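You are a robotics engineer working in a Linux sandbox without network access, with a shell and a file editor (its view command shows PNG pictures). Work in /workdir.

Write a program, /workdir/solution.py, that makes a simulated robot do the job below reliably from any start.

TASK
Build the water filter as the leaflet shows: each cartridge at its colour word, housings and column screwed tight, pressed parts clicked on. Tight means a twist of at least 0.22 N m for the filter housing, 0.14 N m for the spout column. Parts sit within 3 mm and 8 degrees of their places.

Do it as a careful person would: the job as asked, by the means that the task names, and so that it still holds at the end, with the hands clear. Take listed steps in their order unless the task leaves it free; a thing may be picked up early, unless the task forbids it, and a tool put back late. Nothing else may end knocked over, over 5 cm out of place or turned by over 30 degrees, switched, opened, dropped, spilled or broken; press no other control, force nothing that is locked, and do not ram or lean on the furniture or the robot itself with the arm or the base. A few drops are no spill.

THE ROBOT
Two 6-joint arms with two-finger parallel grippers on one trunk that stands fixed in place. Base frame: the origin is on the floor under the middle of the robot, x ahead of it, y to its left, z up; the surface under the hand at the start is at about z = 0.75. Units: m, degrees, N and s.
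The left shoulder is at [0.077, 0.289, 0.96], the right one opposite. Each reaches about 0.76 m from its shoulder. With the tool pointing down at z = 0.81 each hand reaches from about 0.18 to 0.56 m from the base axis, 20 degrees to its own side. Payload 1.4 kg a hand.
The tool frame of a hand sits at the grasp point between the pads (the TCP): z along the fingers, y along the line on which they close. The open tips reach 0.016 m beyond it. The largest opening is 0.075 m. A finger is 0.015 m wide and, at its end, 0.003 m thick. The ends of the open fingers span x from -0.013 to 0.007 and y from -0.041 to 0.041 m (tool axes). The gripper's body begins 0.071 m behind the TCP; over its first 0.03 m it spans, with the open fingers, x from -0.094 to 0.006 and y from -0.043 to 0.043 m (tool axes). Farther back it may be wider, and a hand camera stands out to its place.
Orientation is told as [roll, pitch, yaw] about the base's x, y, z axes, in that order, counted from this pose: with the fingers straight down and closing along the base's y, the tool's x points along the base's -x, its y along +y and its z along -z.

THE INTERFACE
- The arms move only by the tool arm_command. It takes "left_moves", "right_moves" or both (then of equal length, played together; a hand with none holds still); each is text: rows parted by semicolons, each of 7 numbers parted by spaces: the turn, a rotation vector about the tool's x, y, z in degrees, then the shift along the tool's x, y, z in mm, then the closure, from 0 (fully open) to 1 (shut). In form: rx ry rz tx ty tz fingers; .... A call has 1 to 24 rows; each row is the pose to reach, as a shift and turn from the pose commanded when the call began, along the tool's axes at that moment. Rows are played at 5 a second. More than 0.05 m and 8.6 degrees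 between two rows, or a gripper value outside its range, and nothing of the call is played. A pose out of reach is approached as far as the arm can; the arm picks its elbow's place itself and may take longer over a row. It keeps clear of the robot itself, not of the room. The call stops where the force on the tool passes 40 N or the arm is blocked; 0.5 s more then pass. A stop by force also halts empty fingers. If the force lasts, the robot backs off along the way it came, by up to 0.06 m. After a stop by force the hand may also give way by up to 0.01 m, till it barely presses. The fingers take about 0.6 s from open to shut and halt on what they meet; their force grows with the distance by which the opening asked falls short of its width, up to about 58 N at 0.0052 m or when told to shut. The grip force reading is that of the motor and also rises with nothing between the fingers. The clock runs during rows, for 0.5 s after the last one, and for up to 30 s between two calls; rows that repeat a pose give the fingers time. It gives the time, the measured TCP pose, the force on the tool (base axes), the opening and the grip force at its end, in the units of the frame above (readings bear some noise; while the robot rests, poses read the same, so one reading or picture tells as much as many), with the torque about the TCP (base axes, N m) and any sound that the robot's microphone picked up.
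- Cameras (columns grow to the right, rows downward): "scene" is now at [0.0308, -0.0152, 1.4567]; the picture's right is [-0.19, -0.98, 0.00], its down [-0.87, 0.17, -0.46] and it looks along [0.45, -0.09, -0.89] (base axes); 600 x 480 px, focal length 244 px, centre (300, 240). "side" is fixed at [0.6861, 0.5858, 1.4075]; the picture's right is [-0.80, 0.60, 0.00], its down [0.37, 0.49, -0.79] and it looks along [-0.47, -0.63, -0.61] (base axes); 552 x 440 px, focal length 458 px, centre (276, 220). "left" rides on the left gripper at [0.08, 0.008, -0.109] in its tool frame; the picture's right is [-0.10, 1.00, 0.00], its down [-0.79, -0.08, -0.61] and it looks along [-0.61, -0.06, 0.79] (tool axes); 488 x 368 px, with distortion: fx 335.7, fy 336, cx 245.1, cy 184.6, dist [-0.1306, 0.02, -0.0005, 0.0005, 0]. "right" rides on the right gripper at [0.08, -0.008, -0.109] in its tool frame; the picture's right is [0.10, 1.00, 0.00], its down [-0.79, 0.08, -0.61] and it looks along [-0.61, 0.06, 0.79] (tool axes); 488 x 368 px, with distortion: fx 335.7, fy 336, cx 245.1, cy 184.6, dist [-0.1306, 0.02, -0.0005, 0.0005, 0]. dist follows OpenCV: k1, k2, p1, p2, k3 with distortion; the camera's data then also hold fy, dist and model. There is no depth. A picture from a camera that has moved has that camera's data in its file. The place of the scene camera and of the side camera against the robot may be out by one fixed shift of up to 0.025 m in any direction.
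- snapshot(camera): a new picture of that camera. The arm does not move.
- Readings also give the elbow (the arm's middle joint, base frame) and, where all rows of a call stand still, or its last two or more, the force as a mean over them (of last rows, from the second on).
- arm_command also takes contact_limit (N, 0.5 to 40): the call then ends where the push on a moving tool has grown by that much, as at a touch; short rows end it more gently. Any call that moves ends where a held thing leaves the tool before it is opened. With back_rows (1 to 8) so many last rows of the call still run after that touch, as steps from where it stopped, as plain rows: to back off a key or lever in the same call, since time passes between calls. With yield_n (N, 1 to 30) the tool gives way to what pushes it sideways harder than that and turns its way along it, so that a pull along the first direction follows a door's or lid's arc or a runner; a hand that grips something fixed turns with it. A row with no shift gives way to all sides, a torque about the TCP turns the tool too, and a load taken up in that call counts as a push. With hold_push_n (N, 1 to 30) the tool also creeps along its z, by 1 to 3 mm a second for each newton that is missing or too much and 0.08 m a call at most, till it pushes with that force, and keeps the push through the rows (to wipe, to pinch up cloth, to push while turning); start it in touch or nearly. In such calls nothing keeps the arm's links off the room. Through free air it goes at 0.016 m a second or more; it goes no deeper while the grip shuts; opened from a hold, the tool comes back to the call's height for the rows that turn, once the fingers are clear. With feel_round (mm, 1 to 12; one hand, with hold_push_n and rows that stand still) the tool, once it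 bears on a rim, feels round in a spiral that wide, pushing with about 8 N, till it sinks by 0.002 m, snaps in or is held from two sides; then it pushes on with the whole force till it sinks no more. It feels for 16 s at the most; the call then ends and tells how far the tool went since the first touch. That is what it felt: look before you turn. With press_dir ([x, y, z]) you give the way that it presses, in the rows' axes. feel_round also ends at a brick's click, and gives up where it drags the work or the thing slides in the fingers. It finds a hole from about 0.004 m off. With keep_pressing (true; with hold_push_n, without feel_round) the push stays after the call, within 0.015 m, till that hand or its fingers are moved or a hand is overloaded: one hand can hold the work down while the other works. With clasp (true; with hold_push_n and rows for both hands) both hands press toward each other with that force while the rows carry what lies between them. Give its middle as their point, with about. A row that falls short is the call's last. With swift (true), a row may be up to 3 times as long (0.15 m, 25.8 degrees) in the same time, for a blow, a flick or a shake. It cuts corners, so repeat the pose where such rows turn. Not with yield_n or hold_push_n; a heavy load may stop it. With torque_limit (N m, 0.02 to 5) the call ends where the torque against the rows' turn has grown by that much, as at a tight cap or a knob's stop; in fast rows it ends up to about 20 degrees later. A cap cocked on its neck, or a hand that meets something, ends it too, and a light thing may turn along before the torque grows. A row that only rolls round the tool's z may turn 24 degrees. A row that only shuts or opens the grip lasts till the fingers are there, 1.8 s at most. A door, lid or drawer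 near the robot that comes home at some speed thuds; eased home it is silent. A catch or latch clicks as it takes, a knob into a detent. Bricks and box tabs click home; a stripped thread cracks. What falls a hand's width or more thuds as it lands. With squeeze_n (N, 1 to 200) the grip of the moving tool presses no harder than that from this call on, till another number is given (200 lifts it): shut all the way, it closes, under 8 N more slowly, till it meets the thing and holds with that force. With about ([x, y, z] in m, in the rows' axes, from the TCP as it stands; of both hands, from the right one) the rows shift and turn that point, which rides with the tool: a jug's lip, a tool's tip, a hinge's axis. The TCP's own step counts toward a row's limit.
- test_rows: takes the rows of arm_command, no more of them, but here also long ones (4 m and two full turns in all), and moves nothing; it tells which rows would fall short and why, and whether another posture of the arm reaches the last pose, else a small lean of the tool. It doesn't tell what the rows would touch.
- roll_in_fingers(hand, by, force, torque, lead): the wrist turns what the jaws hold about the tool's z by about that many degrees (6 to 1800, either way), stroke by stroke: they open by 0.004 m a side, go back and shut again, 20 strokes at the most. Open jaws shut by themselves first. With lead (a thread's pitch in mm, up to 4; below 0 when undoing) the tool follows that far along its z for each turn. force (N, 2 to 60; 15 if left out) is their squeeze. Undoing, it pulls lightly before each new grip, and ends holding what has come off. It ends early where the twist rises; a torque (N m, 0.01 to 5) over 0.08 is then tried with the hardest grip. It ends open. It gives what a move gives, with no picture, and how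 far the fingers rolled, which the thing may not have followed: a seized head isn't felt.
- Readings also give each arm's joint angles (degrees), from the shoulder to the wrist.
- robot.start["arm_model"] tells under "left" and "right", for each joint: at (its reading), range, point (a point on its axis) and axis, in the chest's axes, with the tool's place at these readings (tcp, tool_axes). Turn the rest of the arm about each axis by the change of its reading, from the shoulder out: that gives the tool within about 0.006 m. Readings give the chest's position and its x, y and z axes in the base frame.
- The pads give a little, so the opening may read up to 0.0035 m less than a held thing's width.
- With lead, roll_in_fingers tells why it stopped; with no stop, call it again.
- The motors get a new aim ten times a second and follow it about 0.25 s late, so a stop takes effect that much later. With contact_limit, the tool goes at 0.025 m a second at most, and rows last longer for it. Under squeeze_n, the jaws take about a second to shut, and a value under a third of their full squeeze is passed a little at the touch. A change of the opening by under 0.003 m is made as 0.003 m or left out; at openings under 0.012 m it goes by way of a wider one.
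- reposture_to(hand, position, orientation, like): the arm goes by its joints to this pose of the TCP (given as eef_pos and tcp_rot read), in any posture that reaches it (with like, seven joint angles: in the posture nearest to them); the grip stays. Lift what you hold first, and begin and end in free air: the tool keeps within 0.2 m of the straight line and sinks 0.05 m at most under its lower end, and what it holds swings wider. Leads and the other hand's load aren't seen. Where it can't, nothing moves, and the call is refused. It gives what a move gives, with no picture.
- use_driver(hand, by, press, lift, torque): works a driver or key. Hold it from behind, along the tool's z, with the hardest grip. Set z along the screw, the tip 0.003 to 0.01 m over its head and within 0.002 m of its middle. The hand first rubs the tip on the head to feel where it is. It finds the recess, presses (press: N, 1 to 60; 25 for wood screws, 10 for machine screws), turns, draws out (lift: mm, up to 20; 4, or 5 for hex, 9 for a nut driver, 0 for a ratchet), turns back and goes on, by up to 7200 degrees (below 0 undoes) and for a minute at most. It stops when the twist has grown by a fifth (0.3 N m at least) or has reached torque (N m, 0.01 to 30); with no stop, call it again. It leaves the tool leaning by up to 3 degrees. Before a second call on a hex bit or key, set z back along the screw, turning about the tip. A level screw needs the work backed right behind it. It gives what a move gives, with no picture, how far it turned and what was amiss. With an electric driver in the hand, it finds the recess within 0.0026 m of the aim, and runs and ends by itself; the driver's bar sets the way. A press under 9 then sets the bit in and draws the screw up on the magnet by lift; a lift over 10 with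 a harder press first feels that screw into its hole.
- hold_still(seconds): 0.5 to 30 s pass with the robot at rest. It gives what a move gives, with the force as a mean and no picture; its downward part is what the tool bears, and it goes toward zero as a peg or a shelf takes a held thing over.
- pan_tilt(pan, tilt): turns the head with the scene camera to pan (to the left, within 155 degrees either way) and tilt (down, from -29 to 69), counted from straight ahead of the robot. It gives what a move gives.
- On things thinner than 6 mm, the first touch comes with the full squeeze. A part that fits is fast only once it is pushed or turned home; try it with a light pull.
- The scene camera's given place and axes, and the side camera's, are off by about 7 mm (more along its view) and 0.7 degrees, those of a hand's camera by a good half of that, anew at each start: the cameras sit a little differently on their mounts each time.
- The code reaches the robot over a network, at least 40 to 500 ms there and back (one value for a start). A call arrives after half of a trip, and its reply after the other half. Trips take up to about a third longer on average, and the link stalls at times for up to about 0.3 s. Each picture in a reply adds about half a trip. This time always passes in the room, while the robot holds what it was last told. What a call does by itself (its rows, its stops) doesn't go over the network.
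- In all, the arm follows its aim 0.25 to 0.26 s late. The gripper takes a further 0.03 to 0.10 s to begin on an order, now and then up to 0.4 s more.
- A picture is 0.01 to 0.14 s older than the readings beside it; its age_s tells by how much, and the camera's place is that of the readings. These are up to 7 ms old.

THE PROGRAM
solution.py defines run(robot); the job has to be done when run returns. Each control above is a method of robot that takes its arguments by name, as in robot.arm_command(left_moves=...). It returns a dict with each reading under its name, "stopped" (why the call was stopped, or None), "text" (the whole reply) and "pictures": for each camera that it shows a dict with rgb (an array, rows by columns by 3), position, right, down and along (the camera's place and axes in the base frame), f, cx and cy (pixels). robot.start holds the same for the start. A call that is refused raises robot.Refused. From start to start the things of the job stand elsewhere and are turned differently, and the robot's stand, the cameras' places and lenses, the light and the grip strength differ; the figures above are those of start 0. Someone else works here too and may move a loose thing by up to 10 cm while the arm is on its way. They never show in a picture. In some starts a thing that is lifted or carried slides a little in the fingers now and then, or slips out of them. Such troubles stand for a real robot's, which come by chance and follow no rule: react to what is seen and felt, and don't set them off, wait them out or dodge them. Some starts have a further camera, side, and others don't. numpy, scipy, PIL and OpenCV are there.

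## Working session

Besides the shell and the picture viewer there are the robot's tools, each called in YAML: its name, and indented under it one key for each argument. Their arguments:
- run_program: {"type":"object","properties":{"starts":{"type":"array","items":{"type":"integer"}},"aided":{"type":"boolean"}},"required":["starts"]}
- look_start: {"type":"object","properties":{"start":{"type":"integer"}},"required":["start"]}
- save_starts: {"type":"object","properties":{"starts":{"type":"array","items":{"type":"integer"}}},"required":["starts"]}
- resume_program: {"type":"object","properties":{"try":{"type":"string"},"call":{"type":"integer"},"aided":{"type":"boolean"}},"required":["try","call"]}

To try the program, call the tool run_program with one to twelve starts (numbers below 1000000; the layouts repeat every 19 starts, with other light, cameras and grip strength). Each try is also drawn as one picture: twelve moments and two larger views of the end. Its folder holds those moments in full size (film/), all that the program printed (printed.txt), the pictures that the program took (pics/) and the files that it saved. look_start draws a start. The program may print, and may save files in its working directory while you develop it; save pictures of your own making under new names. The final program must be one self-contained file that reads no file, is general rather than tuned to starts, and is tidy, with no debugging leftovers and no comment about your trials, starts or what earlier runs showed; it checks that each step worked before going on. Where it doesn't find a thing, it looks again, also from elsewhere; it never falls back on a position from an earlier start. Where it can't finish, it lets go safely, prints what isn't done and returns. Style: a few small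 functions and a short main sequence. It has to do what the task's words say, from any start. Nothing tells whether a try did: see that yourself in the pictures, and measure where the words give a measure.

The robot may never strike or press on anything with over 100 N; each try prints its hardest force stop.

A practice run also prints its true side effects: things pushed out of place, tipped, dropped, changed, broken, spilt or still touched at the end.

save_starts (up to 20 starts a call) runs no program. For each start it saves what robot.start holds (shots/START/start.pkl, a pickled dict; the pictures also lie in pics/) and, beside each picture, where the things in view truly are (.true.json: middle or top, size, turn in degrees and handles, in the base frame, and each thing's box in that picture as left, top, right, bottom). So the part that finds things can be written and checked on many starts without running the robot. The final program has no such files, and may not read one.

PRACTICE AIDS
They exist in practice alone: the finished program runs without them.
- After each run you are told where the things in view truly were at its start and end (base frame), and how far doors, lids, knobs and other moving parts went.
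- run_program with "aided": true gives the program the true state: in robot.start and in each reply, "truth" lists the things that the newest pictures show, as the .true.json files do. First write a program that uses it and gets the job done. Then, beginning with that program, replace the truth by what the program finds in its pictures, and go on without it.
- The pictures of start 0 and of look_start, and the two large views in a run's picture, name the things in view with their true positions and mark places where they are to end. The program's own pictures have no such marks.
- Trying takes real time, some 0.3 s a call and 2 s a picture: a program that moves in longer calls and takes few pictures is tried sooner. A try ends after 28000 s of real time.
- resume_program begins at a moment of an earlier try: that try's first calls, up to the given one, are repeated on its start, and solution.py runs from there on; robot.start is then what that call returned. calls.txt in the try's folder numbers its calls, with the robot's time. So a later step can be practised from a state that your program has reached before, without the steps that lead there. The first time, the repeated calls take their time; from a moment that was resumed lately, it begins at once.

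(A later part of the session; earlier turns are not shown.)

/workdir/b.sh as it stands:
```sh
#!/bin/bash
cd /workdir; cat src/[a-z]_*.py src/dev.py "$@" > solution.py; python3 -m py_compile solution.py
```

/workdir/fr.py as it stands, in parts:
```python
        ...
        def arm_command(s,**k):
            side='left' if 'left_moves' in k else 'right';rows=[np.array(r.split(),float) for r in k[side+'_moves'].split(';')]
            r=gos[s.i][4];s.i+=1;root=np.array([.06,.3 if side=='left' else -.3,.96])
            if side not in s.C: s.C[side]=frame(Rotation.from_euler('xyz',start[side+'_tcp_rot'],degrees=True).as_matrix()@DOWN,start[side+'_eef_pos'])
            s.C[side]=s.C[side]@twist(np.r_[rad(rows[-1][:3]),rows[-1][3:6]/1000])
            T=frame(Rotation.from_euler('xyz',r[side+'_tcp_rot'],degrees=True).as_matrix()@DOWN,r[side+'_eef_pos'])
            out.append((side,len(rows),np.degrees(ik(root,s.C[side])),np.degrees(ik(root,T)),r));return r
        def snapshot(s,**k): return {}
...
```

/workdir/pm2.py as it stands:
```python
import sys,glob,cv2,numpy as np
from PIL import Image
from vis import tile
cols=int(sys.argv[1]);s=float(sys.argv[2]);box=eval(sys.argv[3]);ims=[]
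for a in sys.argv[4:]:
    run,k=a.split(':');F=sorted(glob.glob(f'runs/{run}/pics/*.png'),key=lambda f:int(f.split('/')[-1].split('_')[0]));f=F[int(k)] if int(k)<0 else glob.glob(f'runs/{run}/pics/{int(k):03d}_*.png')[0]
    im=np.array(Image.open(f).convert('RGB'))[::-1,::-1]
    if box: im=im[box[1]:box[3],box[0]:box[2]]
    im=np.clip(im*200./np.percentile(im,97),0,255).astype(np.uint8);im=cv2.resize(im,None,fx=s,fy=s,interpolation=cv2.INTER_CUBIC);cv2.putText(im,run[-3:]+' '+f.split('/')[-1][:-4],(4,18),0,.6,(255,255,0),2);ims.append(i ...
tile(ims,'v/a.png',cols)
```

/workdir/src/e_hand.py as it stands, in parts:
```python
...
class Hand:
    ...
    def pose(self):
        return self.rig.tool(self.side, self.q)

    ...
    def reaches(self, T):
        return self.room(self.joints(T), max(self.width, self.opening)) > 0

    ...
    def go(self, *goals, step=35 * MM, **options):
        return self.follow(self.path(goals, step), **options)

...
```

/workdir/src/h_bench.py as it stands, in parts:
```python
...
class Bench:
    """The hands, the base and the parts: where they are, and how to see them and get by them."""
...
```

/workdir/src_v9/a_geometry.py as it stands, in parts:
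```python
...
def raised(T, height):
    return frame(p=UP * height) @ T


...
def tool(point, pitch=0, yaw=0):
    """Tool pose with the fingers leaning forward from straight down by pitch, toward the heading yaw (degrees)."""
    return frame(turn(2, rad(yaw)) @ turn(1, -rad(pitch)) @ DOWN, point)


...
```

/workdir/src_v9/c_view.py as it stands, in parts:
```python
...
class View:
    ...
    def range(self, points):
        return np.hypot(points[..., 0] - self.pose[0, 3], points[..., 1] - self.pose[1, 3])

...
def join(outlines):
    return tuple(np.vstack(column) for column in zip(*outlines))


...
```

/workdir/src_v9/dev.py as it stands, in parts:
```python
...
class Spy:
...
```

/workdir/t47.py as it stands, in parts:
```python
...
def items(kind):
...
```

```bash
cd /workdir && cat src/g_find.py; cat off.py; cat pm.py
```

```text
# ---------------------------------------------------------------- finding shapes in pictures

def likeness(view, colour):
    """How well each pixel has this colour, from 0 to 255. The dark grey fingers give the white balance."""
    if colour not in view.maps:
        fingers = np.zeros(view.grey.shape, np.uint8)
        for piece in view.gripper[[1, 4]]:
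            cv2.fillConvexPoly(fingers, cv2.convexHull(piece.round().astype(np.int32)), 1)
        grey = view.rgb[(fingers > 0) & (view.grey < np.percentile(view.grey[fingers > 0], 70))].mean(0) + 3
        r, g, b = np.moveaxis(view.rgb * grey.mean() / grey, 2, 0)
        total = r + g + b
        red, green, shade = (r - g) / (total + 12), (g - b) / (total + 12), total / np.percentile(total[::3, ::3], 90)
        like = np.exp(-((red - colour.red) ** 2 + (green - colour.green) ** 2) ** 2 / colour.tolerance ** 4)
        view.maps[colour] = np.uint8(255 * like * np.clip((shade - colour.shade[0]) / (colour.shade[1] - colour.shade[0]), 0, 1))
    return view.maps[colour]


def edge_maps(view):
    """For eight directions, one below the other: how surely an edge across that direction runs by each pixel."""
    if 'edges' not in view.maps:
        rgb = cv2.GaussianBlur(view.rgb, (0, 0), .7)
        gx, gy = (cv2.Sobel(rgb, -1, *d) / 8 / (rgb.mean(2, keepdims=True) + 15) for d in ((1, 0), (0, 1)))
        across = [norm(gx * np.cos(a) + gy * np.sin(a), axis=2) for a in np.arange(8, dtype=np.float32) * np.pi / 8]
        maps = [np.clip((across[k] - 1.5 * across[k - 4] - .005) / .04, 0, 1) for k in range(8)]
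        view.maps['edges'] = cv2.dilate(np.uint8(255 * np.vstack(maps)), np.ones((3, 3)))
    return view.maps['edges']


def colour_score(view, shape, T, shifts):
    """For each shift of the pose T, how well the worst of the shape's colours suits the picture, outside the hand's shadow."""
    scores = [np.ones(len(shifts))]
    for points, colour in shape.skin(carry(inv(T), view.pose[:3, 3])):
        pixels, seen = view.sight(points, T, shifts)
        seen &= (carry(T, points) - view.tool[:3, 3]) @ view.tool[:3, 2] + (shifts @ view.tool[:3, 2])[:, None] > -20 * MM
        scores.append(((sample(likeness(view, colour), pixels) * seen).sum(1) / 255 + .4) / (seen.sum(1) + .5))
    return np.min(scores, 0)


def edge_score(view, shape, T, shifts):
    """For each shift of the pose T, how much of the shape's outline is there and how much of it is in sight."""
    outline = shape.outline(carry(inv(T), view.pose[:3, 3]))
    way = (np.arctan2(*view.normals(outline, T).T[::-1]) * 8 / np.pi).round() % 8
    pixels, seen = view.sight(outline[0], T, shifts)
    pixels[..., 1] += way * len(view.grey)
    return (sample(edge_maps(view), pixels) * seen).sum(1) / 255 / (seen.sum(1) + 3), seen.mean(1)


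def weight(view, T):
    """How much a view tells of a thing at the pose T."""
    return min(1, (.3 / norm(view.pose[:3, 3] - T[:3, 3])) ** 2)


def grid(cells, step):
    line = (np.arange(cells) - (cells - 1) / 2) * step
    return np.array([(x, y, 0) for x in line for y in line])


def scan(views, shape, T, tiles, cells=30, step=3 * MM):
    """How well the shape suits all the views at each place of a grid of tiles round the pose T: shifts and scores."""
    shifts = grid(cells, step)
    middles = (np.moveaxis(np.indices((*tiles, 1)), 0, -1)[:, :, 0] - np.subtract((*tiles, 1), 1) / 2) * cells * step
    total, weights = np.zeros((2, tiles[0] * cells, tiles[1] * cells))
    for view in views:
        score, share = np.zeros((2, *total.shape))
        for i, j in np.ndindex(*tiles):
            at, tile = frame(p=middles[i, j]) @ T, np.s_[i * cells:(i + 1) * cells, j * cells:(j + 1) * cells]
            seen = view.sight(UP[None] * shape.height / 2, at, shifts)[1][:, 0] if weight(view, at) > .3 else [0]
            if np.mean(seen) > .1:
                suits = colour_score(view, shape, at, shifts)
                edges, seen = edge_score(view, shape, at, shifts) if (suits * seen).max() > .3 else (0, seen)
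                score[tile], share[tile] = np.reshape([suits * edges, seen ** 2 * weight(view, at)], (2, cells, cells))
        total += cv2.dilate(score, np.ones((3, 3))) * share
        weights += share
    score = cv2.GaussianBlur(total / (weights + .5), (0, 0), .7)
    shifts = (middles[:, None, :, None] + shifts.reshape(cells, 1, cells, 3)).reshape(*total.shape, 3)
    return shifts, score - cv2.GaussianBlur(score, (0, 0), 24 * MM / step)


def best_heading(views, shape, T):
    """The pose T, turned so that the shape's nozzle or hook suits the views best."""
    def suits(T):
        found = [(edge_score(view, shape, T, grid(5, 1.5 * MM)), weight(view, T)) for view in views]
        return sum((edges * seen).max() * share for (edges, seen), share in found)

    return max((T @ flat(0, 0, 0, rad(degrees)) for degrees in range(0, 360, 6)), key=suits)


def agreement(view, shape, T, level=False):
    """How well a shape's edges, or its level ones alone, are met in a picture, and how much of them is in sight."""
    lines = shape.outline(carry(inv(T), view.pose[:3, 3]))
    pixels, normals, contrast = view.edges(lines, T, 3)
    seen = np.isfinite(contrast)
    if level:
        seen &= abs((normals * unit(view.project(lines[0] + UP * MM, T) - view.project(lines[0], T))).sum(1)) > .6
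    misses = ((view.project(lines[0], T) - pixels) * normals).sum(1)
    edges = np.minimum(contrast / .12, 1) * np.exp(-(misses / (.8 + .1 / norm(view.pose[:3, 3] - T[:3, 3]))) ** 2)
    return edges[seen].sum() / (seen.sum() + 3), seen.mean()


def fit(view, shape, T, doubt, guess):
    """Fits a shape, expected at the pose T, to a picture. Gives the pose, how well it suits and how much is in sight."""
    def match(T, reach):
        return edge_matches(view, shape.outline(carry(inv(T), view.pose[:3, 3])), T, reach)

    T = T @ twist(adjust(view, T, doubt, match, (8, 4, 2), guess)[0])
    edges, seen = agreement(view, shape, T)
    return T, edges * colour_score(view, shape, T, grid(1, 0))[0], seen


def sharpness(view, shape, T):
    """How much of a shape's outline lies on edges that stand out from what is right beside them."""
    outline = shape.outline(carry(inv(T), view.pose[:3, 3]))
    (pixels, seen), normals = view.sight(outline[0], T), view.normals(outline, T)
    profile = sample(view.rgb, pixels[:, None] + np.arange(-4.5, 4.6, .75)[:, None] * normals[:, None])
    change = norm(profile[:, 2:] - profile[:, :-2], axis=2) / (profile.mean((1, 2))[:, None] + 15)
    return np.clip((change[:, 4:7].max(1) - change[:, [0, 1, -2, -1]].mean(1)) / .1, 0, 1)[seen].sum() / (seen.sum() + 3)


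def fit_front(view, shape, T, doubt, guess):
    """Fits a shape as fit does, but tries the headings near the guess's at which its nozzle or hook seems to show."""
    def worth(found):
        return found[1] + 3 * sharpness(view, front, found[0]) - .7 * abs(heading(inv(guess) @ found[0])) ** .5

    angles, front = rad(np.arange(-24, 25)), shape.front()
    scores = [max(sharpness(view, front, swivelled(guess, angle) @ frame(p=(0, y * MM, 0))) for y in (-.5, 0, .5)) for angle in angles]
    scores, likely = np.convolve(scores, (.25, .5, .25), 'same'), [0]
    for _ in range(4):
        likely.append(angles[scores.argmax()])
        scores[abs(angles - likely[-1]) < rad(3.5)] = 0
    return max((fit(view, shape, swivelled(T, angle), doubt, swivelled(guess, angle)) for angle in likely), key=worth)
import glob,pickle,time,sys,os,json
for f in sorted(glob.glob('/workdir/src/[a-z]_*.py')): exec(compile(open(f).read(),f,'exec'))
exec(open('/workdir/src/dev.py').read().replace("open('dev.txt','w')","sys.stdout").replace("open('rgb.bin','wb')","None"))
from vis import show,tile
np.set_printoptions(precision=3,suppress=True,linewidth=200)
class H_: load=None
def rundir(run): return sorted(glob.glob(f'/workdir/runs/{run}*'))[-1] if not os.path.isdir(f'/workdir/runs/{run}') else f'/workdir/runs/{run}'
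def load(run):
    L=pickle.load(open(rundir(run)+'/log.pkl','rb'))
    if os.path.exists(rundir(run)+'/rgb.bin'):
        m=np.memmap(rundir(run)+'/rgb.bin',np.uint8,'r')
        for l in L:
            if l[0]=='snap': a,sh=l[3]['pic']['at'];l[3]['pic']['rgb']=np.asarray(m[a:a+np.prod(sh)]).reshape(sh)
    return L
def mkview(l,x=None):
    d=l[3];rig=Rig();rig.x=(d.get('x2',d['x']) if x is None else x).copy();rig.P=d['P'].copy();h=H_();h.side=l[2];h.q=d['q'];h.mount=d['mount'];h.width=d['width']
    v=View(d['pic'],rig.camera(h));v.rig=rig;v.hand=h;v.tool=rig.tool(h.side,h.q);v.raw=d['pic']['rgb'];v.truth=d['truth'];v.n=l[1];v.side=l[2];v.fits=d.get('fits',[]);v.things=d.get('things',[]);v.rec={'fits':[]}
    v.gripper=v.project(gripper_pieces(h.width),v.tool);v.mask();v.q=h.q;v.tag=d.get('tag')
    return v
def views(run,ns=None): return [mkview(l) for l in load(run) if l[0]=='snap' and (ns is None or l[1] in ns)]
def benchof(v):
    b=Bench.__new__(Bench);b.rig=v.rig;b.things=[];b.vacant=[];b.phantoms=[];b.backdrop=[]
    for k,T,m in v.things: t=Thing(k,T);t.mounted=m;b.things.append(t)
    return b
def label(im,t):
    im=np.ascontiguousarray(im);cv2.putText(im,str(t),(4,18),0,.6,(255,255,0),2);return im
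def overlay(v):
    out=[]
    for kind,T0,T,q,pose in v.fits:
        p=v.pose;v.pose=pose;out.append((v.project(PARTS[kind].shape.outline(carry(inv(T),pose[:3,3]))[0],T),(255,0,255) if q>.2 else (255,255,0)));v.pose=p
    return out
def mosaic(V,cols=4,s=1,out='v/a.png',pts=overlay,box=None):
    tile([label(show(v.raw,None,s,box=box,gain=200/np.percentile(v.raw,97),pts=pts(v))[::-1,::-1],f'#{v.n}') for v in V],out,cols)
if __name__=='__main__':
    ns=set()
    for a in sys.argv[2].split(','): a=a.split('-');ns|=set(range(int(a[0]),int(a[-1])+1))
    V=views(sys.argv[1],ns);mosaic(V,int(sys.argv[3]) if len(sys.argv)>3 else min(4,len(V)),float(sys.argv[4]) if len(sys.argv)>4 else 1);print([v.n for v in V])
import sys,glob,cv2,numpy as np
from PIL import Image
from vis import tile
run,a,b=sys.argv[1],int(sys.argv[2]),int(sys.argv[3]);cols=int(sys.argv[4]);s=float(sys.argv[5]);box=eval(sys.argv[6]) if len(sys.argv)>6 else None
F=sorted(glob.glob(f'runs/{run}/pics/*.png'))[a:b or None];ims=[]
for f in F:
    im=np.array(Image.open(f).convert('RGB'))[::-1,::-1]
    if box: im=im[box[1]:box[3],box[0]:box[2]]
    im=np.clip(im*200./np.percentile(im,97),0,255).astype(np.uint8);im=cv2.resize(im,None,fx=s,fy=s,interpolation=cv2.INTER_CUBIC);cv2.putText(im,f.split('/')[-1][:-4],(4,18),0,.6,(255,255,0),2);ims.append(im)
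tile(ims,'v/a.png',cols)
```

```bash
cd /workdir && python3 off.py 035_start206 142,145,149,151,167 3 1.3; cat vis.py
```

```text
[142, 145, 149, 151, 167]
import numpy as np, cv2, pickle
from scipy.spatial.transform import Rotation as Ro
np.set_printoptions(precision=4,suppress=True,linewidth=200)
R0=np.diag([-1.,1,-1])
def rpy2R(r): return Ro.from_euler('xyz',r,degrees=True).as_matrix()@R0
def T_(R,p):
    T=np.eye(4);T[:3,:3]=R;T[:3,3]=p;return T
def ortho(M):
    u,_,v=np.linalg.svd(M);return u@v
def camT(pic): return T_(ortho(np.array([pic['right'],pic['down'],pic['along']]).T),pic['position'])
def toolT(r,h): return T_(rpy2R(r[h+'_tcp_rot']),r[h+'_eef_pos'])
def expT(x): return T_(Ro.from_rotvec(x[:3]).as_matrix(),x[3:6])
def logT(T): return np.r_[Ro.from_matrix(T[:3,:3]).as_rotvec(),T[:3,3]]
def proj(pic,T,P):
    c=(np.asarray(P)-T[:3,3])@T[:3,:3]; x=c[...,0]/c[...,2]; y=c[...,1]/c[...,2]
    k1,k2,p1,p2,k3=pic.get('dist',np.zeros(5)); r2=x*x+y*y; s=1+k1*r2+k2*r2*r2
    return np.stack([pic['f']*(x*s+2*p1*x*y+p2*(r2+2*x*x))+pic['cx'],pic.get('fy',pic['f'])*(y*s+p1*(r2+2*y*y)+2*p2*x*y)+pic['cy']],-1)
def rays(pic,T,uv):
    K=np.array([[pic['f'],0,pic['cx']],[0,pic.get('fy',pic['f']),pic['cy']],[0,0,1]])
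    n=cv2.undistortPoints(np.asarray(uv,float).reshape(-1,1,2),K,np.array(pic.get('dist',np.zeros(5)),float)).reshape(-1,2)
    return np.c_[n,np.ones(len(n))]@T[:3,:3].T
def onplane(pic,T,uv,z):
    d=rays(pic,T,uv); return T[:3,3]+d*((z-T[2,3])/d[:,2:3])
def snaps(path):
    return [(l[1],l[2],l[3],l[4]['pictures'][l[1]]) for l in pickle.load(open(path,'rb')) if l[0]=='snap']
def show(rgb,out,s=3,box=None,grid=None,gain=1.5,pts=()):
    im=np.clip(rgb*float(gain),0,255).astype(np.uint8); x0,y0,x1,y1=box or (0,0,im.shape[1],im.shape[0])
    im=cv2.resize(im[y0:y1,x0:x1],None,fx=s,fy=s,interpolation=cv2.INTER_CUBIC)
    for P,col in pts:
        for u,v in np.reshape(P,(-1,2)):
            if np.isfinite(u+v) and abs(u)+abs(v)<1e4: cv2.circle(im,(int(((u-x0+.5)*s-.5)*16),int(((v-y0+.5)*s-.5)*16)),14,col,-1,cv2.LINE_AA,4)
    if grid:
        for x in range(-(-x0//grid)*grid,x1,grid): cv2.putText(im,str(x),(int((x-x0+.5)*s),12),0,.4,(255,255,0)); cv2.line(im,(int((x-x0+.5)*s),0),(int((x-x0+.5)*s),20),(255,255,0))
        for y in range(-(-y0//grid)*grid,y1,grid): cv2.putText(im,str(y),(0,int((y-y0+.5)*s)),0,.4,(255,255,0)); cv2.line(im,(0,int((y-y0+.5)*s)),(20,int((y-y0+.5)*s)),(255,255,0))
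    if out: cv2.imwrite(out,im[...,::-1])
    return im
def tile(ims,out,cols,rot=False):
    h=max(i.shape[0] for i in ims);w=max(i.shape[1] for i in ims)
    W=np.zeros((h*(-(-len(ims)//cols)),w*cols,3),np.uint8)
    for k,i in enumerate(ims):
        if rot: i=i[::-1,::-1]
        W[k//cols*h:k//cols*h+i.shape[0],k%cols*w:k%cols*w+i.shape[1]]=i
    cv2.imwrite(out,W[...,::-1])
```

View /workdir/v/a.png

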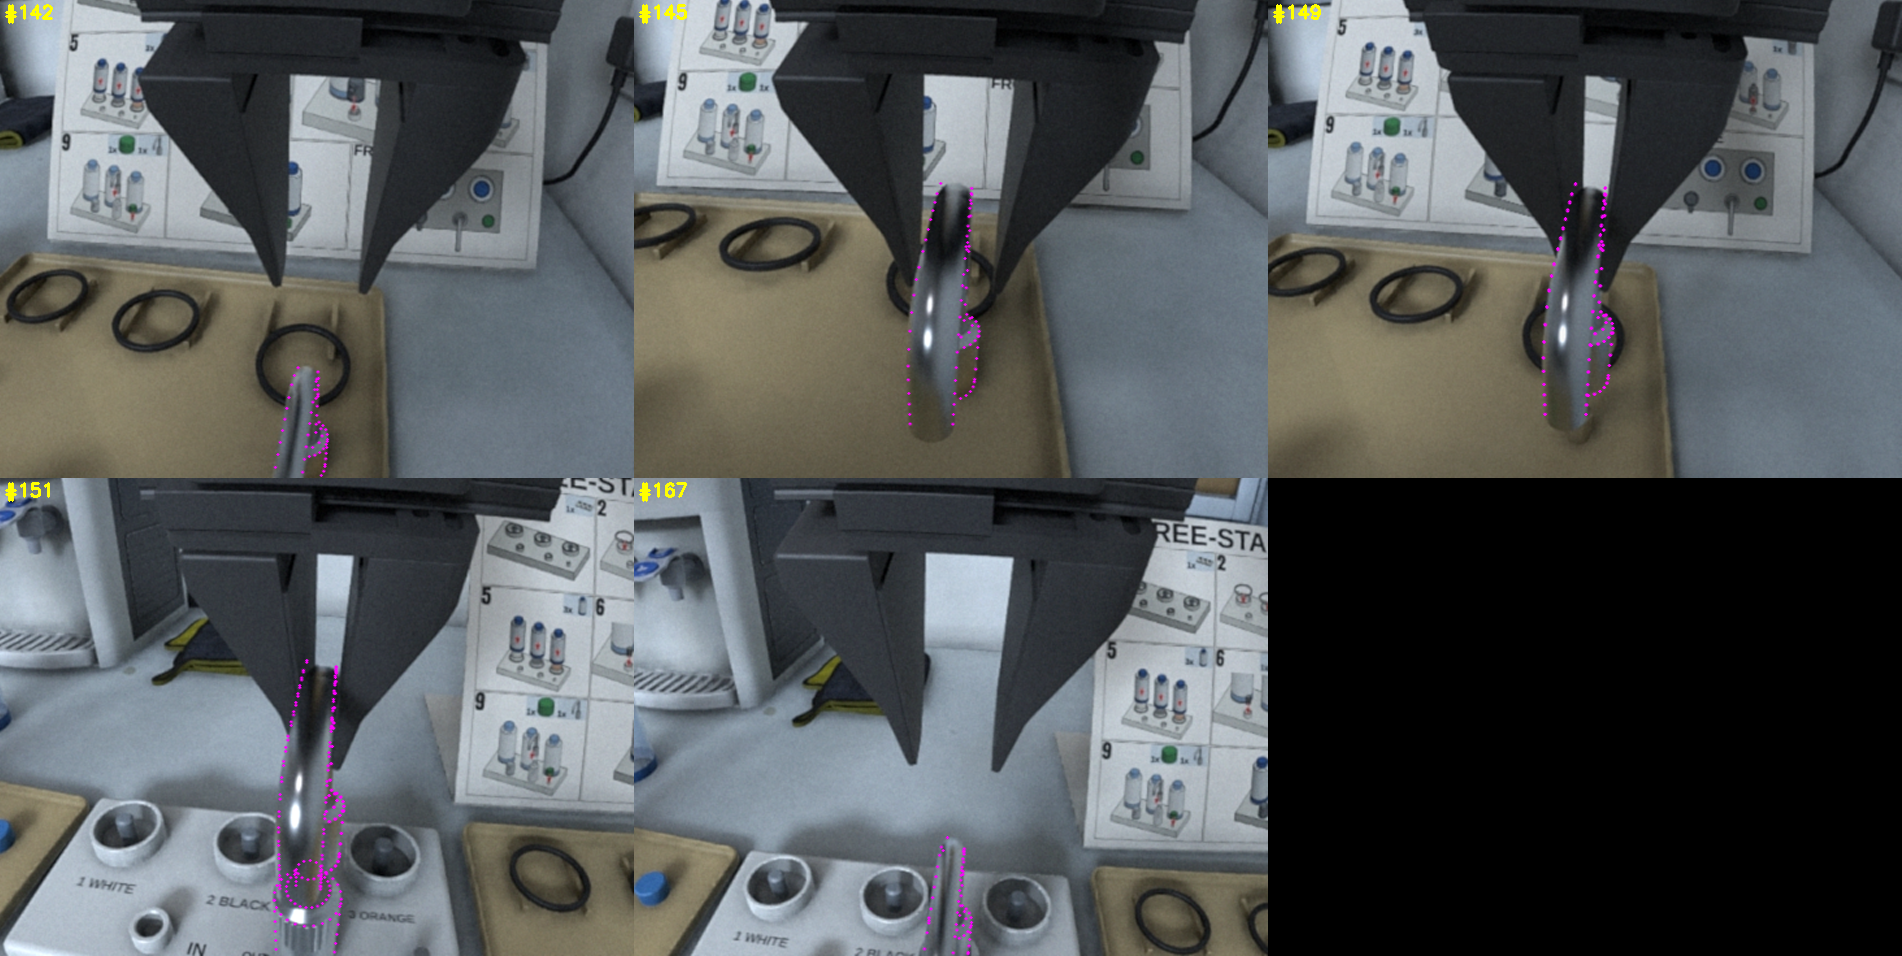

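```bash
cd /workdir && ls runs/034_start206 runs/034_start206/film; wc -l runs/034_start206/calls.txt; tail -135 runs/034_start206/calls.txt | cut -c1-190 | head -60
```

```text
runs/034_start206:
calls.txt
film
film.png
pics
printed.txt
solution.py

runs/034_start206/film:
00_0s.png
01_59s.png
02_103s.png
03_171s.png
04_309s.png
05_484s.png
06_667s.png
07_933s.png
08_1156s.png
09_1427s.png
10_1672s.png
11_1990s.png
876 runs/034_start206/calls.txt
742 1759.5 s arm_command
743 1761.2 s arm_command
744 1762.9 s arm_command
745 1764.6 s arm_command
746 1766.3 s arm_command
747 1768.0 s arm_command
748 1769.8 s arm_command
749 1771.5 s arm_command
750 1773.2 s arm_command
751 1774.9 s arm_command
752 1776.6 s arm_command
753 1778.5 s arm_command
754 1779.8 s arm_command
755 1781.5 s arm_command
756 1782.9 s arm_command
757 1784.0 s arm_command
758 1785.3 s arm_command
759 1785.7 s snapshot
760 1788.8 s arm_command
761 1790.7 s arm_command
762 1792.2 s arm_command
763 1793.9 s arm_command
764 1795.6 s arm_command
765 1797.3 s arm_command
766 1799.0 s arm_command
767 1800.8 s arm_command
768 1802.5 s arm_command
769 1804.2 s arm_command
770 1805.9 s arm_command
771 1807.6 s arm_command
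772 1809.3 s arm_command
773 1811.0 s arm_command
774 1812.9 s arm_command
775 1814.2 s arm_command
776 1815.9 s arm_command
777 1817.3 s arm_command
778 1818.4 s arm_command
779 1819.7 s arm_command
780 1820.1 s snapshot
781 1823.8 s arm_command
782 1826.1 s arm_command
783 1828.0 s arm_command
784 1829.5 s arm_command
785 1831.2 s arm_command
786 1832.9 s arm_command
787 1834.6 s arm_command
788 1836.3 s arm_command
789 1838.0 s arm_command
790 1839.8 s arm_command
791 1841.5 s arm_command
792 1843.2 s arm_command
793 1844.9 s arm_command
794 1846.6 s arm_command
795 1848.3 s arm_command
796 1850.2 s arm_command
797 1851.5 s arm_command
798 1853.3 s arm_command
799 1854.7 s arm_command
800 1855.8 s arm_command
801 1857.2 s arm_command
```

```bash
cd /workdir && sed -n 700,742p runs/034_start206/calls.txt | tr '\n' ';'; echo; ls runs/034_start206/pics | tail -22 | tr '\n' ' '; grep -c snapshot runs/034_start206/calls.txt; grep -n snapshot runs/034_start206/calls.txt | tail -22 | tr '\n' ';'; cat runs/034_start206/printed.txt; cat src/d_rig.py
```

```text
700 1675.9 s arm_command;701 1676.3 s snapshot;702 1678.3 s arm_command;703 1680.4 s arm_command;704 1686.2 s arm_command;705 1687.9 s arm_command;706 1688.3 s snapshot;707 1692.1 s arm_command;708 1692.5 s snapshot;709 1696.1 s arm_command;710 1696.5 s snapshot;711 1699.2 s arm_command;712 1701.2 s arm_command;713 1702.7 s arm_command;714 1704.4 s arm_command;715 1706.1 s arm_command;716 1707.8 s arm_command;717 1709.5 s arm_command;718 1711.2 s arm_command;719 1713.5 s arm_command;720 1714.8 s arm_command;721 1716.3 s arm_command;722 1718.3 s arm_command;723 1718.7 s snapshot;724 1723.4 s arm_command;725 1723.8 s snapshot;726 1726.4 s arm_command;727 1728.1 s arm_command;728 1728.5 s snapshot;729 1730.8 s arm_command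;730 1732.9 s arm_command;731 1733.3 s snapshot;732 1740.7 s arm_command;733 1742.0 s arm_command;734 1742.5 s snapshot;735 1746.3 s arm_command;736 1746.7 s snapshot;737 1749.7 s arm_command;738 1752.0 s arm_command;739 1754.4 s arm_command;740 1756.3 s arm_command;741 1757.8 s arm_command;742 1759.5 s arm_command;
786_right.json 786_right.png 789_right.json 789_right.png 792_right.json 792_right.png 795_right.json 795_right.png 797_right.json 797_right.png 821_right.json 821_right.png 842_right.json 842_right.png 865_right.json 865_right.png 888_right.json 888_right.png 911_right.json 911_right.png 932_right.json 932_right.png 146
632:632 1513.2 s snapshot;635:635 1518.3 s snapshot;637:637 1524.5 s snapshot;655:655 1561.5 s snapshot;696:696 1665.0 s snapshot;698:698 1672.4 s snapshot;701:701 1676.3 s snapshot;706:706 1688.3 s snapshot;708:708 1692.5 s snapshot;710:710 1696.5 s snapshot;723:723 1718.7 s snapshot;725:725 1723.8 s snapshot;728:728 1728.5 s snapshot;731:731 1733.3 s snapshot;734:734 1742.5 s snapshot;736:736 1746.7 s snapshot;759:759 1785.7 s snapshot;780:780 1820.1 s snapshot;802:802 1857.6 s snapshot;825:825 1896.7 s snapshot;848:848 1935.7 s snapshot;868:868 1974.8 s snapshot;Stopped: the spout did not click. Not mounted: spout

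# ---------------------------------------------------------------- calibration

BRIGHTER = unit(np.ones(3))


def finger_outline():
    """The silhouette of the open fingers in the tool frame."""
    lines = []
    for side in (-1, 1):
        outer = [(7.4 - .08 * z, side * (37.5 + thick), z) for z, thick in ((10, 3), (4, 3.5), (-3, 4.2), (-10, 4.9))]
        inner = [(x, side * 37.5, z) for x, z in ((-10, 8.5), (-15, 2.5), (-21, -5.5), (-26, -13))]
        for line, out in ((outer, side), (inner, -side)):
            lines.append((np.array(line) * MM, unit(np.gradient(line, axis=0)), np.tile([0, out, 0], (4, 1))))
        tip = [(6.3, side * y, 13.7) for y in (38.8, 39, 39.2)]
        lines.append((np.array(tip) * MM, np.tile([0, 1, 0], (3, 1)), np.tile([1, 0, 1], (3, 1))))
    return join([(*line, np.tile(BRIGHTER, (len(line[0]), 1))) for line in lines])


def gripper_pieces(width):
    """Corners, in the tool frame, of the convex pieces of the gripper that its camera sees."""
    def ring(side, z, near, far, thick):
        return [(x, side * (width / MM / 2 + y), z) for x in (near, far) for y in (0, thick)]

    rings = (14, 6.5, -6, 3), (-17, 9, -29, 6), (-52, 12, -54, 19), (-75, 12, -60, 24)
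    pieces = [ring(side, *a) + ring(side, *b) for side in (-1, 1) for a, b in zip(rings, rings[1:])]
    pieces.append([(x, y, z) for x in (6, -60) for y in (-75, 75) for z in (-66.5, -80)])
    return np.array(pieces) * MM


def collar(hole):
    """The height and the inner and outer radius of the collar round a socket or a port."""
    return np.array((14, 20, 23) if hole[1] > 0 else (11.2, 6.9, 10.5)) * MM


RIMS = join([circle(hole + UP * collar(hole)[0], radius, cue, 36 if radius > 15 * MM else 18)
             for hole in HOLES for radius, cue in zip(collar(hole)[1:], (BRIGHTER, -BRIGHTER))])


class Rig:
    """Kalman filter for what the readings do not tell: for each arm the errors of its joints, of its root and of
    its camera's mount and a little play, and the place of the filter's base."""

    ARM = {'left': slice(0, 24), 'right': slice(24, 48)}
    ROOT = {'left': flat(.06, .3, .96), 'right': flat(.06, -.3, .96)}
    PLAY = np.diag(spread(.12, .45))

    def __init__(self):
        self.forget()

    def forget(self):
        arm = np.r_[rad([1, 1.2, 1.2, 2, 2, 2]) ** 2, np.diag(spread(.6, 8)), np.diag(spread(.5, (4, 3, 5))), self.PLAY]
        self.x = np.zeros(51)
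        self.P = np.diag(np.r_[arm, arm, .01, .01, .1])
        self.found = False
        for side in self.ARM:
            q = self.joints(side, tool((.35, self.ROOT[side][1, 3] / 2, .87), 10))
            self.pin(lambda x: self.tool(side, q, x)[:3, 3], 4 * MM)

    def tool(self, side, q, x=None):
        errors = (self.x if x is None else x)[self.ARM[side]]
        return self.ROOT[side] @ twist(errors[6:12]) @ forward(q + errors[:6]) @ twist(errors[18:])

    def joints(self, side, T):
        errors = self.x[self.ARM[side]]
        return inverse(inv(self.ROOT[side] @ twist(errors[6:12])) @ T @ inv(twist(errors[18:]))) - errors[:6]

    def mount(self, hand, x=None):
        return hand.mount @ twist((self.x if x is None else x)[self.ARM[hand.side]][12:18])

    def camera(self, hand, x=None):
        return self.tool(hand.side, hand.q, x) @ self.mount(hand, x)

    def base(self, x=None):
        x, y, yaw = (self.x if x is None else x)[48:]
        return flat(x, y, TABLE, yaw)

    def loosen_base(self, millimetres, degrees):
        self.P[48:, 48:] += np.diag(np.diag(spread(degrees, millimetres))[[3, 4, 2]])

    def pin(self, figures, scatter=0):
        """Takes it as known, within this scatter, that these figures of the state have the values they now have."""
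        H = np.array([(figures(self.x + d * 1e-6) - figures(self.x)) / 1e-6 for d in np.eye(len(self.x))]).T
        self.P -= self.P @ H.T @ inv(H @ self.P @ H.T + np.eye(len(H)) * scatter ** 2) @ H @ self.P

    def observe(self, view, sight, match, reaches, accept, guess=None):
        """Updates the state from a thing whose pose in the camera's frame is sight(state)."""
        x = self.x
        for reaches in reaches, reaches[-1:]:
            seen = sight(x)
            H = np.array([untwist(inv(seen) @ sight(x + d * 1e-6)) / 1e-6 for d in np.eye(len(x))]).T
            expected, doubt = view.pose @ seen @ twist(H @ (self.x - x)), H @ self.P @ H.T
            change, left, misses = adjust(view, expected, doubt, match, reaches, guess)
            if not accept(misses) or change @ inv(doubt) @ change > 50:
                return False
            gain = self.P @ H.T @ inv(doubt)
            x, guess = self.x + gain @ change, expected @ twist(change)
        self.x, self.P = x, self.P - gain @ (doubt - left) @ gain.T
        return True

    def see_fingers(self, hand, view):
        outline = finger_outline()
        return self.observe(view, lambda x: inv(self.mount(hand, x)),
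                            lambda T, reach: edge_matches(view, outline, T, reach), (16, 8, 4, 2),
                            lambda misses: (abs(misses) < 1.5).sum() >= len(outline[0]) - 1)

    def see_base(self, view, reaches=(8, 4, 2), guess=None):
        """Fits the base by its labels and its collars. True if it was seen well."""
        hand, labels = view.hand, []
        play = slice(self.ARM[hand.side].stop - 6, self.ARM[hand.side].stop)
        self.x[play] = self.P[play] = self.P[:, play] = 0
        self.P[play, play] = np.diag(self.PLAY)

        def match(T, reach):
            labels[:] = read_labels(view, T, (reach + 1) * MM)
            found = [([place, place], [pixel, pixel], np.eye(2), [3, 3]) for place, pixel in labels]
            if reach < 6 or not found:
                found.append(edge_matches(view, RIMS, T, reach))
            return tuple(np.concatenate(column) for column in zip(*found))

        def accept(misses):
            close = abs(misses) < .7
            return (all(abs(misses[:2 * len(labels)]) < 1.5) and len(labels) + close.sum() / 25 > 2
                    and (labels or guess is None and close.mean() > .6))

        done = self.observe(view, lambda x: inv(self.camera(hand, x)) @ self.base(x), match, reaches, accept, guess)
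        view.pose = self.camera(hand)
        self.found |= done
        return done

    def find_base(self, view):
        """Seeks the base in a picture whose tilt is in doubt. True if it was found; else also gives the likeliest place."""
        pose, known, best = view.pose, self.found, (0, None)
        headings = np.degrees(self.x[50]) + np.arange(-10, 11, 5) if known else range(0, 360, 5)
        for tilt in (0, 3, -3, 6, -6, 9, -9)[:7 if known else 3]:
            view.pose = tilted = pose @ frame(turn(0, rad(tilt)))
            score, base = seek_base(view, headings)
            view.pose, best = pose, max(best, (score, base), key=lambda found: found[0])
            if not known:
                self.x[48:] = *base[:2, 3], heading(base)
            if score > 1.3 and self.see_base(view, (12, 5, 3, 2), pose @ inv(tilted) @ base):
                return True, self.base()
        return False, best[1]
```

```bash
cd /workdir && cat > x2.py <<'EOF'
def run(robot):
    class R: pass
    spy=Spy(robot)
    start=dict(robot.start);start['pictures']={s:robot.snapshot(camera=s)['pictures'][s] for s in('left','right')}
    spy.start=start
    print({k:v for k,v in robot.start.items() if k.startswith('right')})
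    try: robot.snapshot(camera='side')
    except Exception as e: print(e)
    b=Bench(spy);r,l=b.hands
    p=r.pose()[:3,3];print(p)
    for dx,dy,z,pi,yaw in ((-.03,.2,.97,15,-70),(-.03,.15,.95,15,-75)):
        T=tool((p[0]+dx,p[1]+dy,z),pi,yaw);print(l.reaches(T))
        l.go(raised(T,.03),T);robot.snapshot(camera='left')
    def down(mm):
        R_=r.pose()[:3,:3];v=R_.T@np.array([0,0,-mm])
        row='0 0 0 %.2f %.2f %.2f 1'%tuple(v)
        o=robot.arm_command(right_moves=';'.join([row]*4))
        print(mm,o['right_eef_pos'],o['right_tcp_rot'],o['right_ft_force'],o['right_ft_torque'],o['right_width'],o.get('heard'),o['stopped'])
    for k in range(4):
        down(4);robot.snapshot(camera='left')
EOF
./b.sh x2.py
```

```text
(no output)
```

resume_program:
  try: "034_start206"
  call: 748
  aided: true

```text
start 206: the program ran to its end; ended at 1790 s after 15 calls; force stops 0; side effects: filter spout is still touched; picture: runs/036_start206/film.png
truly, at the start (base frame, m): filter base middle [0.462, -0.044, 0.776], turned -88.0 degrees; housing seal middle [0.505, -0.245, 0.763], turned -90.0 degrees; sediment cartridge middle [0.393, 0.251, 0.808], turned -2.0 degrees; cartridge cap middle [0.3, 0.159, 0.761], turned -2.0 degrees; housing seal middle [0.495, -0.332, 0.763], turned 86.0 degrees; carbon cartridge middle [0.483, 0.248, 0.808], turned -2.0 degrees; cartridge cap middle [0.39, 0.156, 0.761], turned -2.0 degrees; housing seal middle [0.474, -0.431, 0.761], turned -176.0 degrees; mineral cartridge middle [0.303, 0.254, 0.808], turned -2.0 degrees; cartridge cap middle [0.48, 0.153, 0.761], turned -2.0 degrees; inlet strainer middle [0.305, -0.235, 0.764], turned -90.0 degrees; flow limiter middle [0.4, -0.235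, 0.764], turned -90.0 degrees; filter housing middle [0.307, 0.354, 0.82], turned -2.0 degrees; filter housing middle [0.625, 0.292, 0.816], turned 99.0 degrees; filter housing middle [0.487, 0.348, 0.82], turned -2.0 degrees; inlet elbow middle [0.313, -0.3, 0.772], turned -90.0 degrees
truly, at the end (base frame, m): filter base middle [0.459, -0.044, 0.776], turned -89.0 degrees; housing seal middle [0.482, -0.126, 0.782], turned -145.0 degrees; sediment cartridge middle [0.481, 0.038, 0.834], turned -18.0 degrees; cartridge cap middle [0.481, 0.038, 0.887], turned 13.0 degrees; housing seal middle [0.481, -0.043, 0.782], turned -172.0 degrees; carbon cartridge middle [0.482, -0.043, 0.834], turned -52.0 degrees; cartridge cap middle [0.482, -0.044, 0.887], turned -32.0 degrees; housing seal middle [0.481, 0.038, 0.782], turned -59.0 degrees; mineral cartridge middle [0.483, -0.125, 0.834], turned -92.0 degrees; cartridge cap middle [0.483, -0.125, 0.887], turned -32.0 degrees; filter housing middle [0.481, 0.039, 0.851], turned -41.0 degrees; filter housing middle [0.483, -0.125, 0.851], turned 21.0 degrees; filter housing middle [0.482, -0.043, 0.851], turned -40.0 degrees; inlet elbow middle [0.41, -0.003, 0.799], turned -89.0 degrees; spout column middle [0.418, -0.085, 0.817], turned 109.0 degrees; swivel spout middle [0.386, -0.084, 0.901], turned -90.0 degrees
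{'right_eef_pos': [0.4104, -0.0696, 0.9154], 'right_tcp_rot': [1.3, -17.9, 3.7], 'right_ft_force': [0.3, -1.2, 24.5], 'right_mean force': [-0.22, -0.07, 24.17], 'right_ft_torque': [-0.07, 0.03, 0.04], 'right_width': 0.0074, 'right_gripper_force': 54.2, 'right_joint angles': [33.5, 26.9, 0.0, 85.3, 51.5, 97.6, 28.5], 'right_elbow': [0.1761, -0.2231, 1.1949], "right joints allow a turn about the tool's z of": [90.0, -150.0]}
[ 0.4 -0.1  0.9]
True
True
4 [0.4103, -0.07, 0.9151] [1.4, -18.1, 3.7] [-0.6, -0.2, 26.0] [-0.11, -0.02, 0.03] 0.0074 None None
4 [0.41, -0.0699, 0.9146] [1.5, -18.4, 3.6] [-1.6, 0.0, 27.6] [-0.12, 0.01, 0.0] 0.0074 None None
4 [0.4094, -0.0702, 0.9121] [1.4, -18.3, 3.7] [-1.4, -0.9, 27.1] [-0.13, 0.06, 0.03] 0.0074 None None
4 [0.4092, -0.0703, 0.9107] [1.5, -18.5, 3.6] [-1.3, -1.0, 27.9] [-0.12, 0.0, 0.02] 0.0074 None None
```

```bash
cd /workdir; ls runs/036_start206/pics; python3 pm.py 036_start206 0 0 4 1
```

```text
812_left.json
812_left.png
813_right.json
813_right.png
814_side.json
814_side.png
816_left.json
816_left.png
818_left.json
818_left.png
820_left.json
820_left.png
822_left.json
822_left.png
824_left.json
824_left.png
826_left.json
826_left.png
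```

View /workdir/v/a.png

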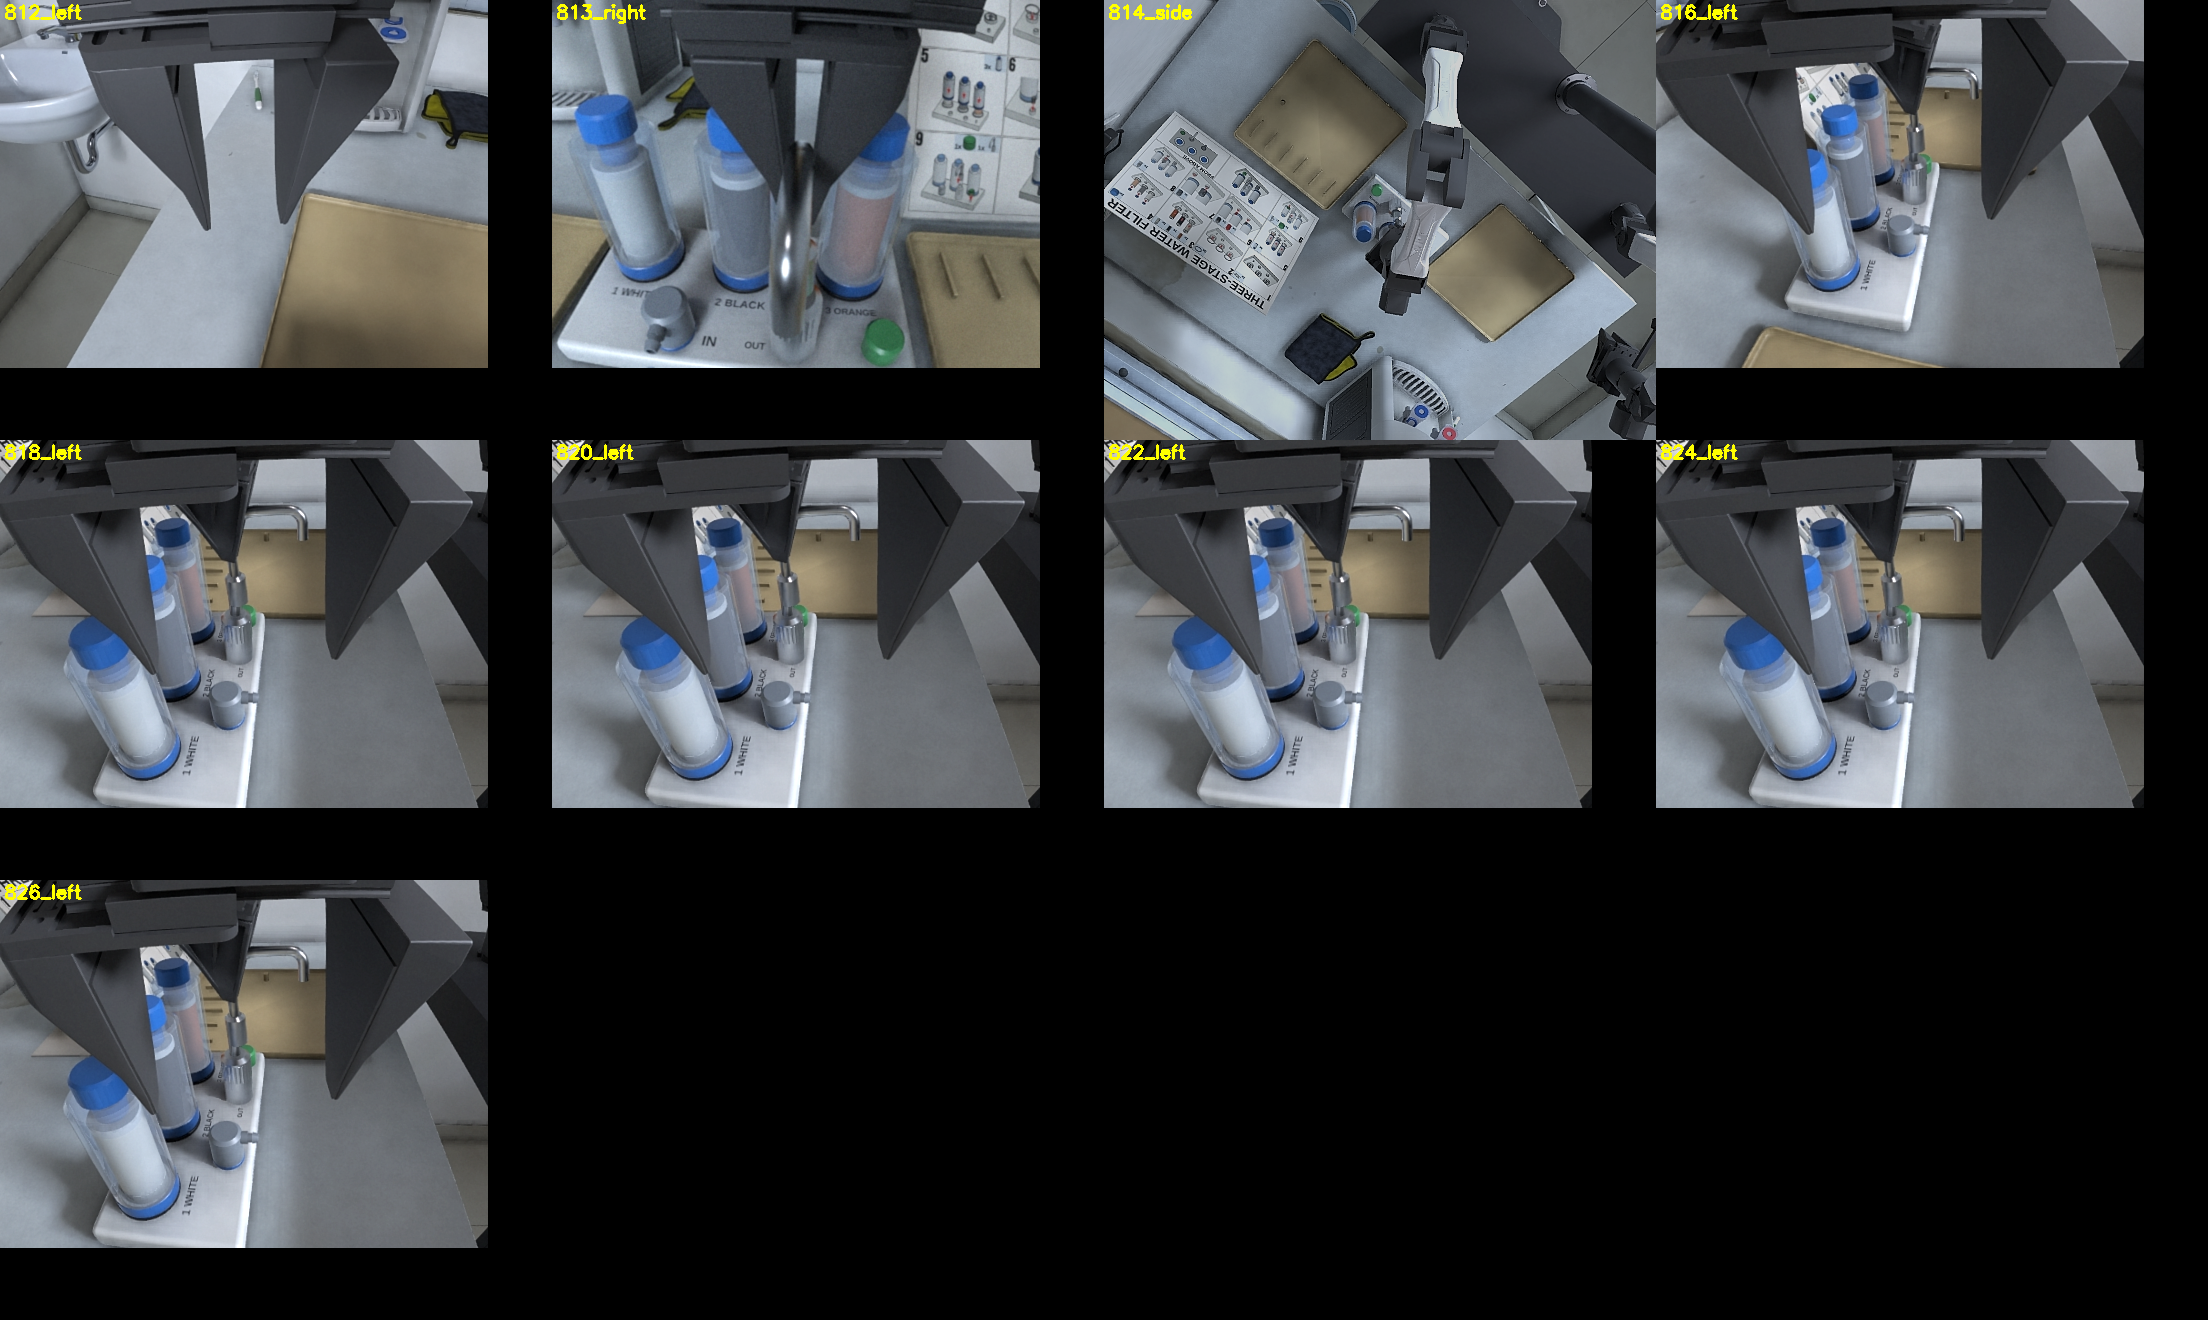

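```bash
cd /workdir && python3 pm2.py 3 4 "(180,30,340,240)" 036_start206:4 036_start206:6 036_start206:8; cp v/a.png v/b.png; ls runs/034_start206/pics/*.png | tail -14 | tr '\n' ' '; python3 pm.py 034_start206 -11 -3 4 1.6 "(150,60,350,368)"
```

```text
runs/034_start206/pics/769_right.png runs/034_start206/pics/771_right.png runs/034_start206/pics/784_right.png runs/034_start206/pics/786_right.png runs/034_start206/pics/789_right.png runs/034_start206/pics/792_right.png runs/034_start206/pics/795_right.png runs/034_start206/pics/797_right.png runs/034_start206/pics/821_right.png runs/034_start206/pics/842_right.png runs/034_start206/pics/865_right.png runs/034_start206/pics/888_right.png runs/034_start206/pics/911_right.png runs/034_start206/pics/932_right.png Traceback (most recent call last):
  File "/workdir/pm2.py", line 6, in <module>
    run,k=a.split(':');F=sorted(glob.glob(f'runs/{run}/pics/*.png'),key=lambda f:int(f.split('/')[-1].split('_')[0]));f=F[int(k)] if int(k)<0 else glob.glob(f'runs/{run}/pics/{int(k):03d}_*.png')[0]
                                                                                                                                                   ~~~~~~~~~~~~~~~~~~~~~~~~~~~~~~~~~~~~~~~~~~~~~~~~^^^
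IndexError: list index out of range
```

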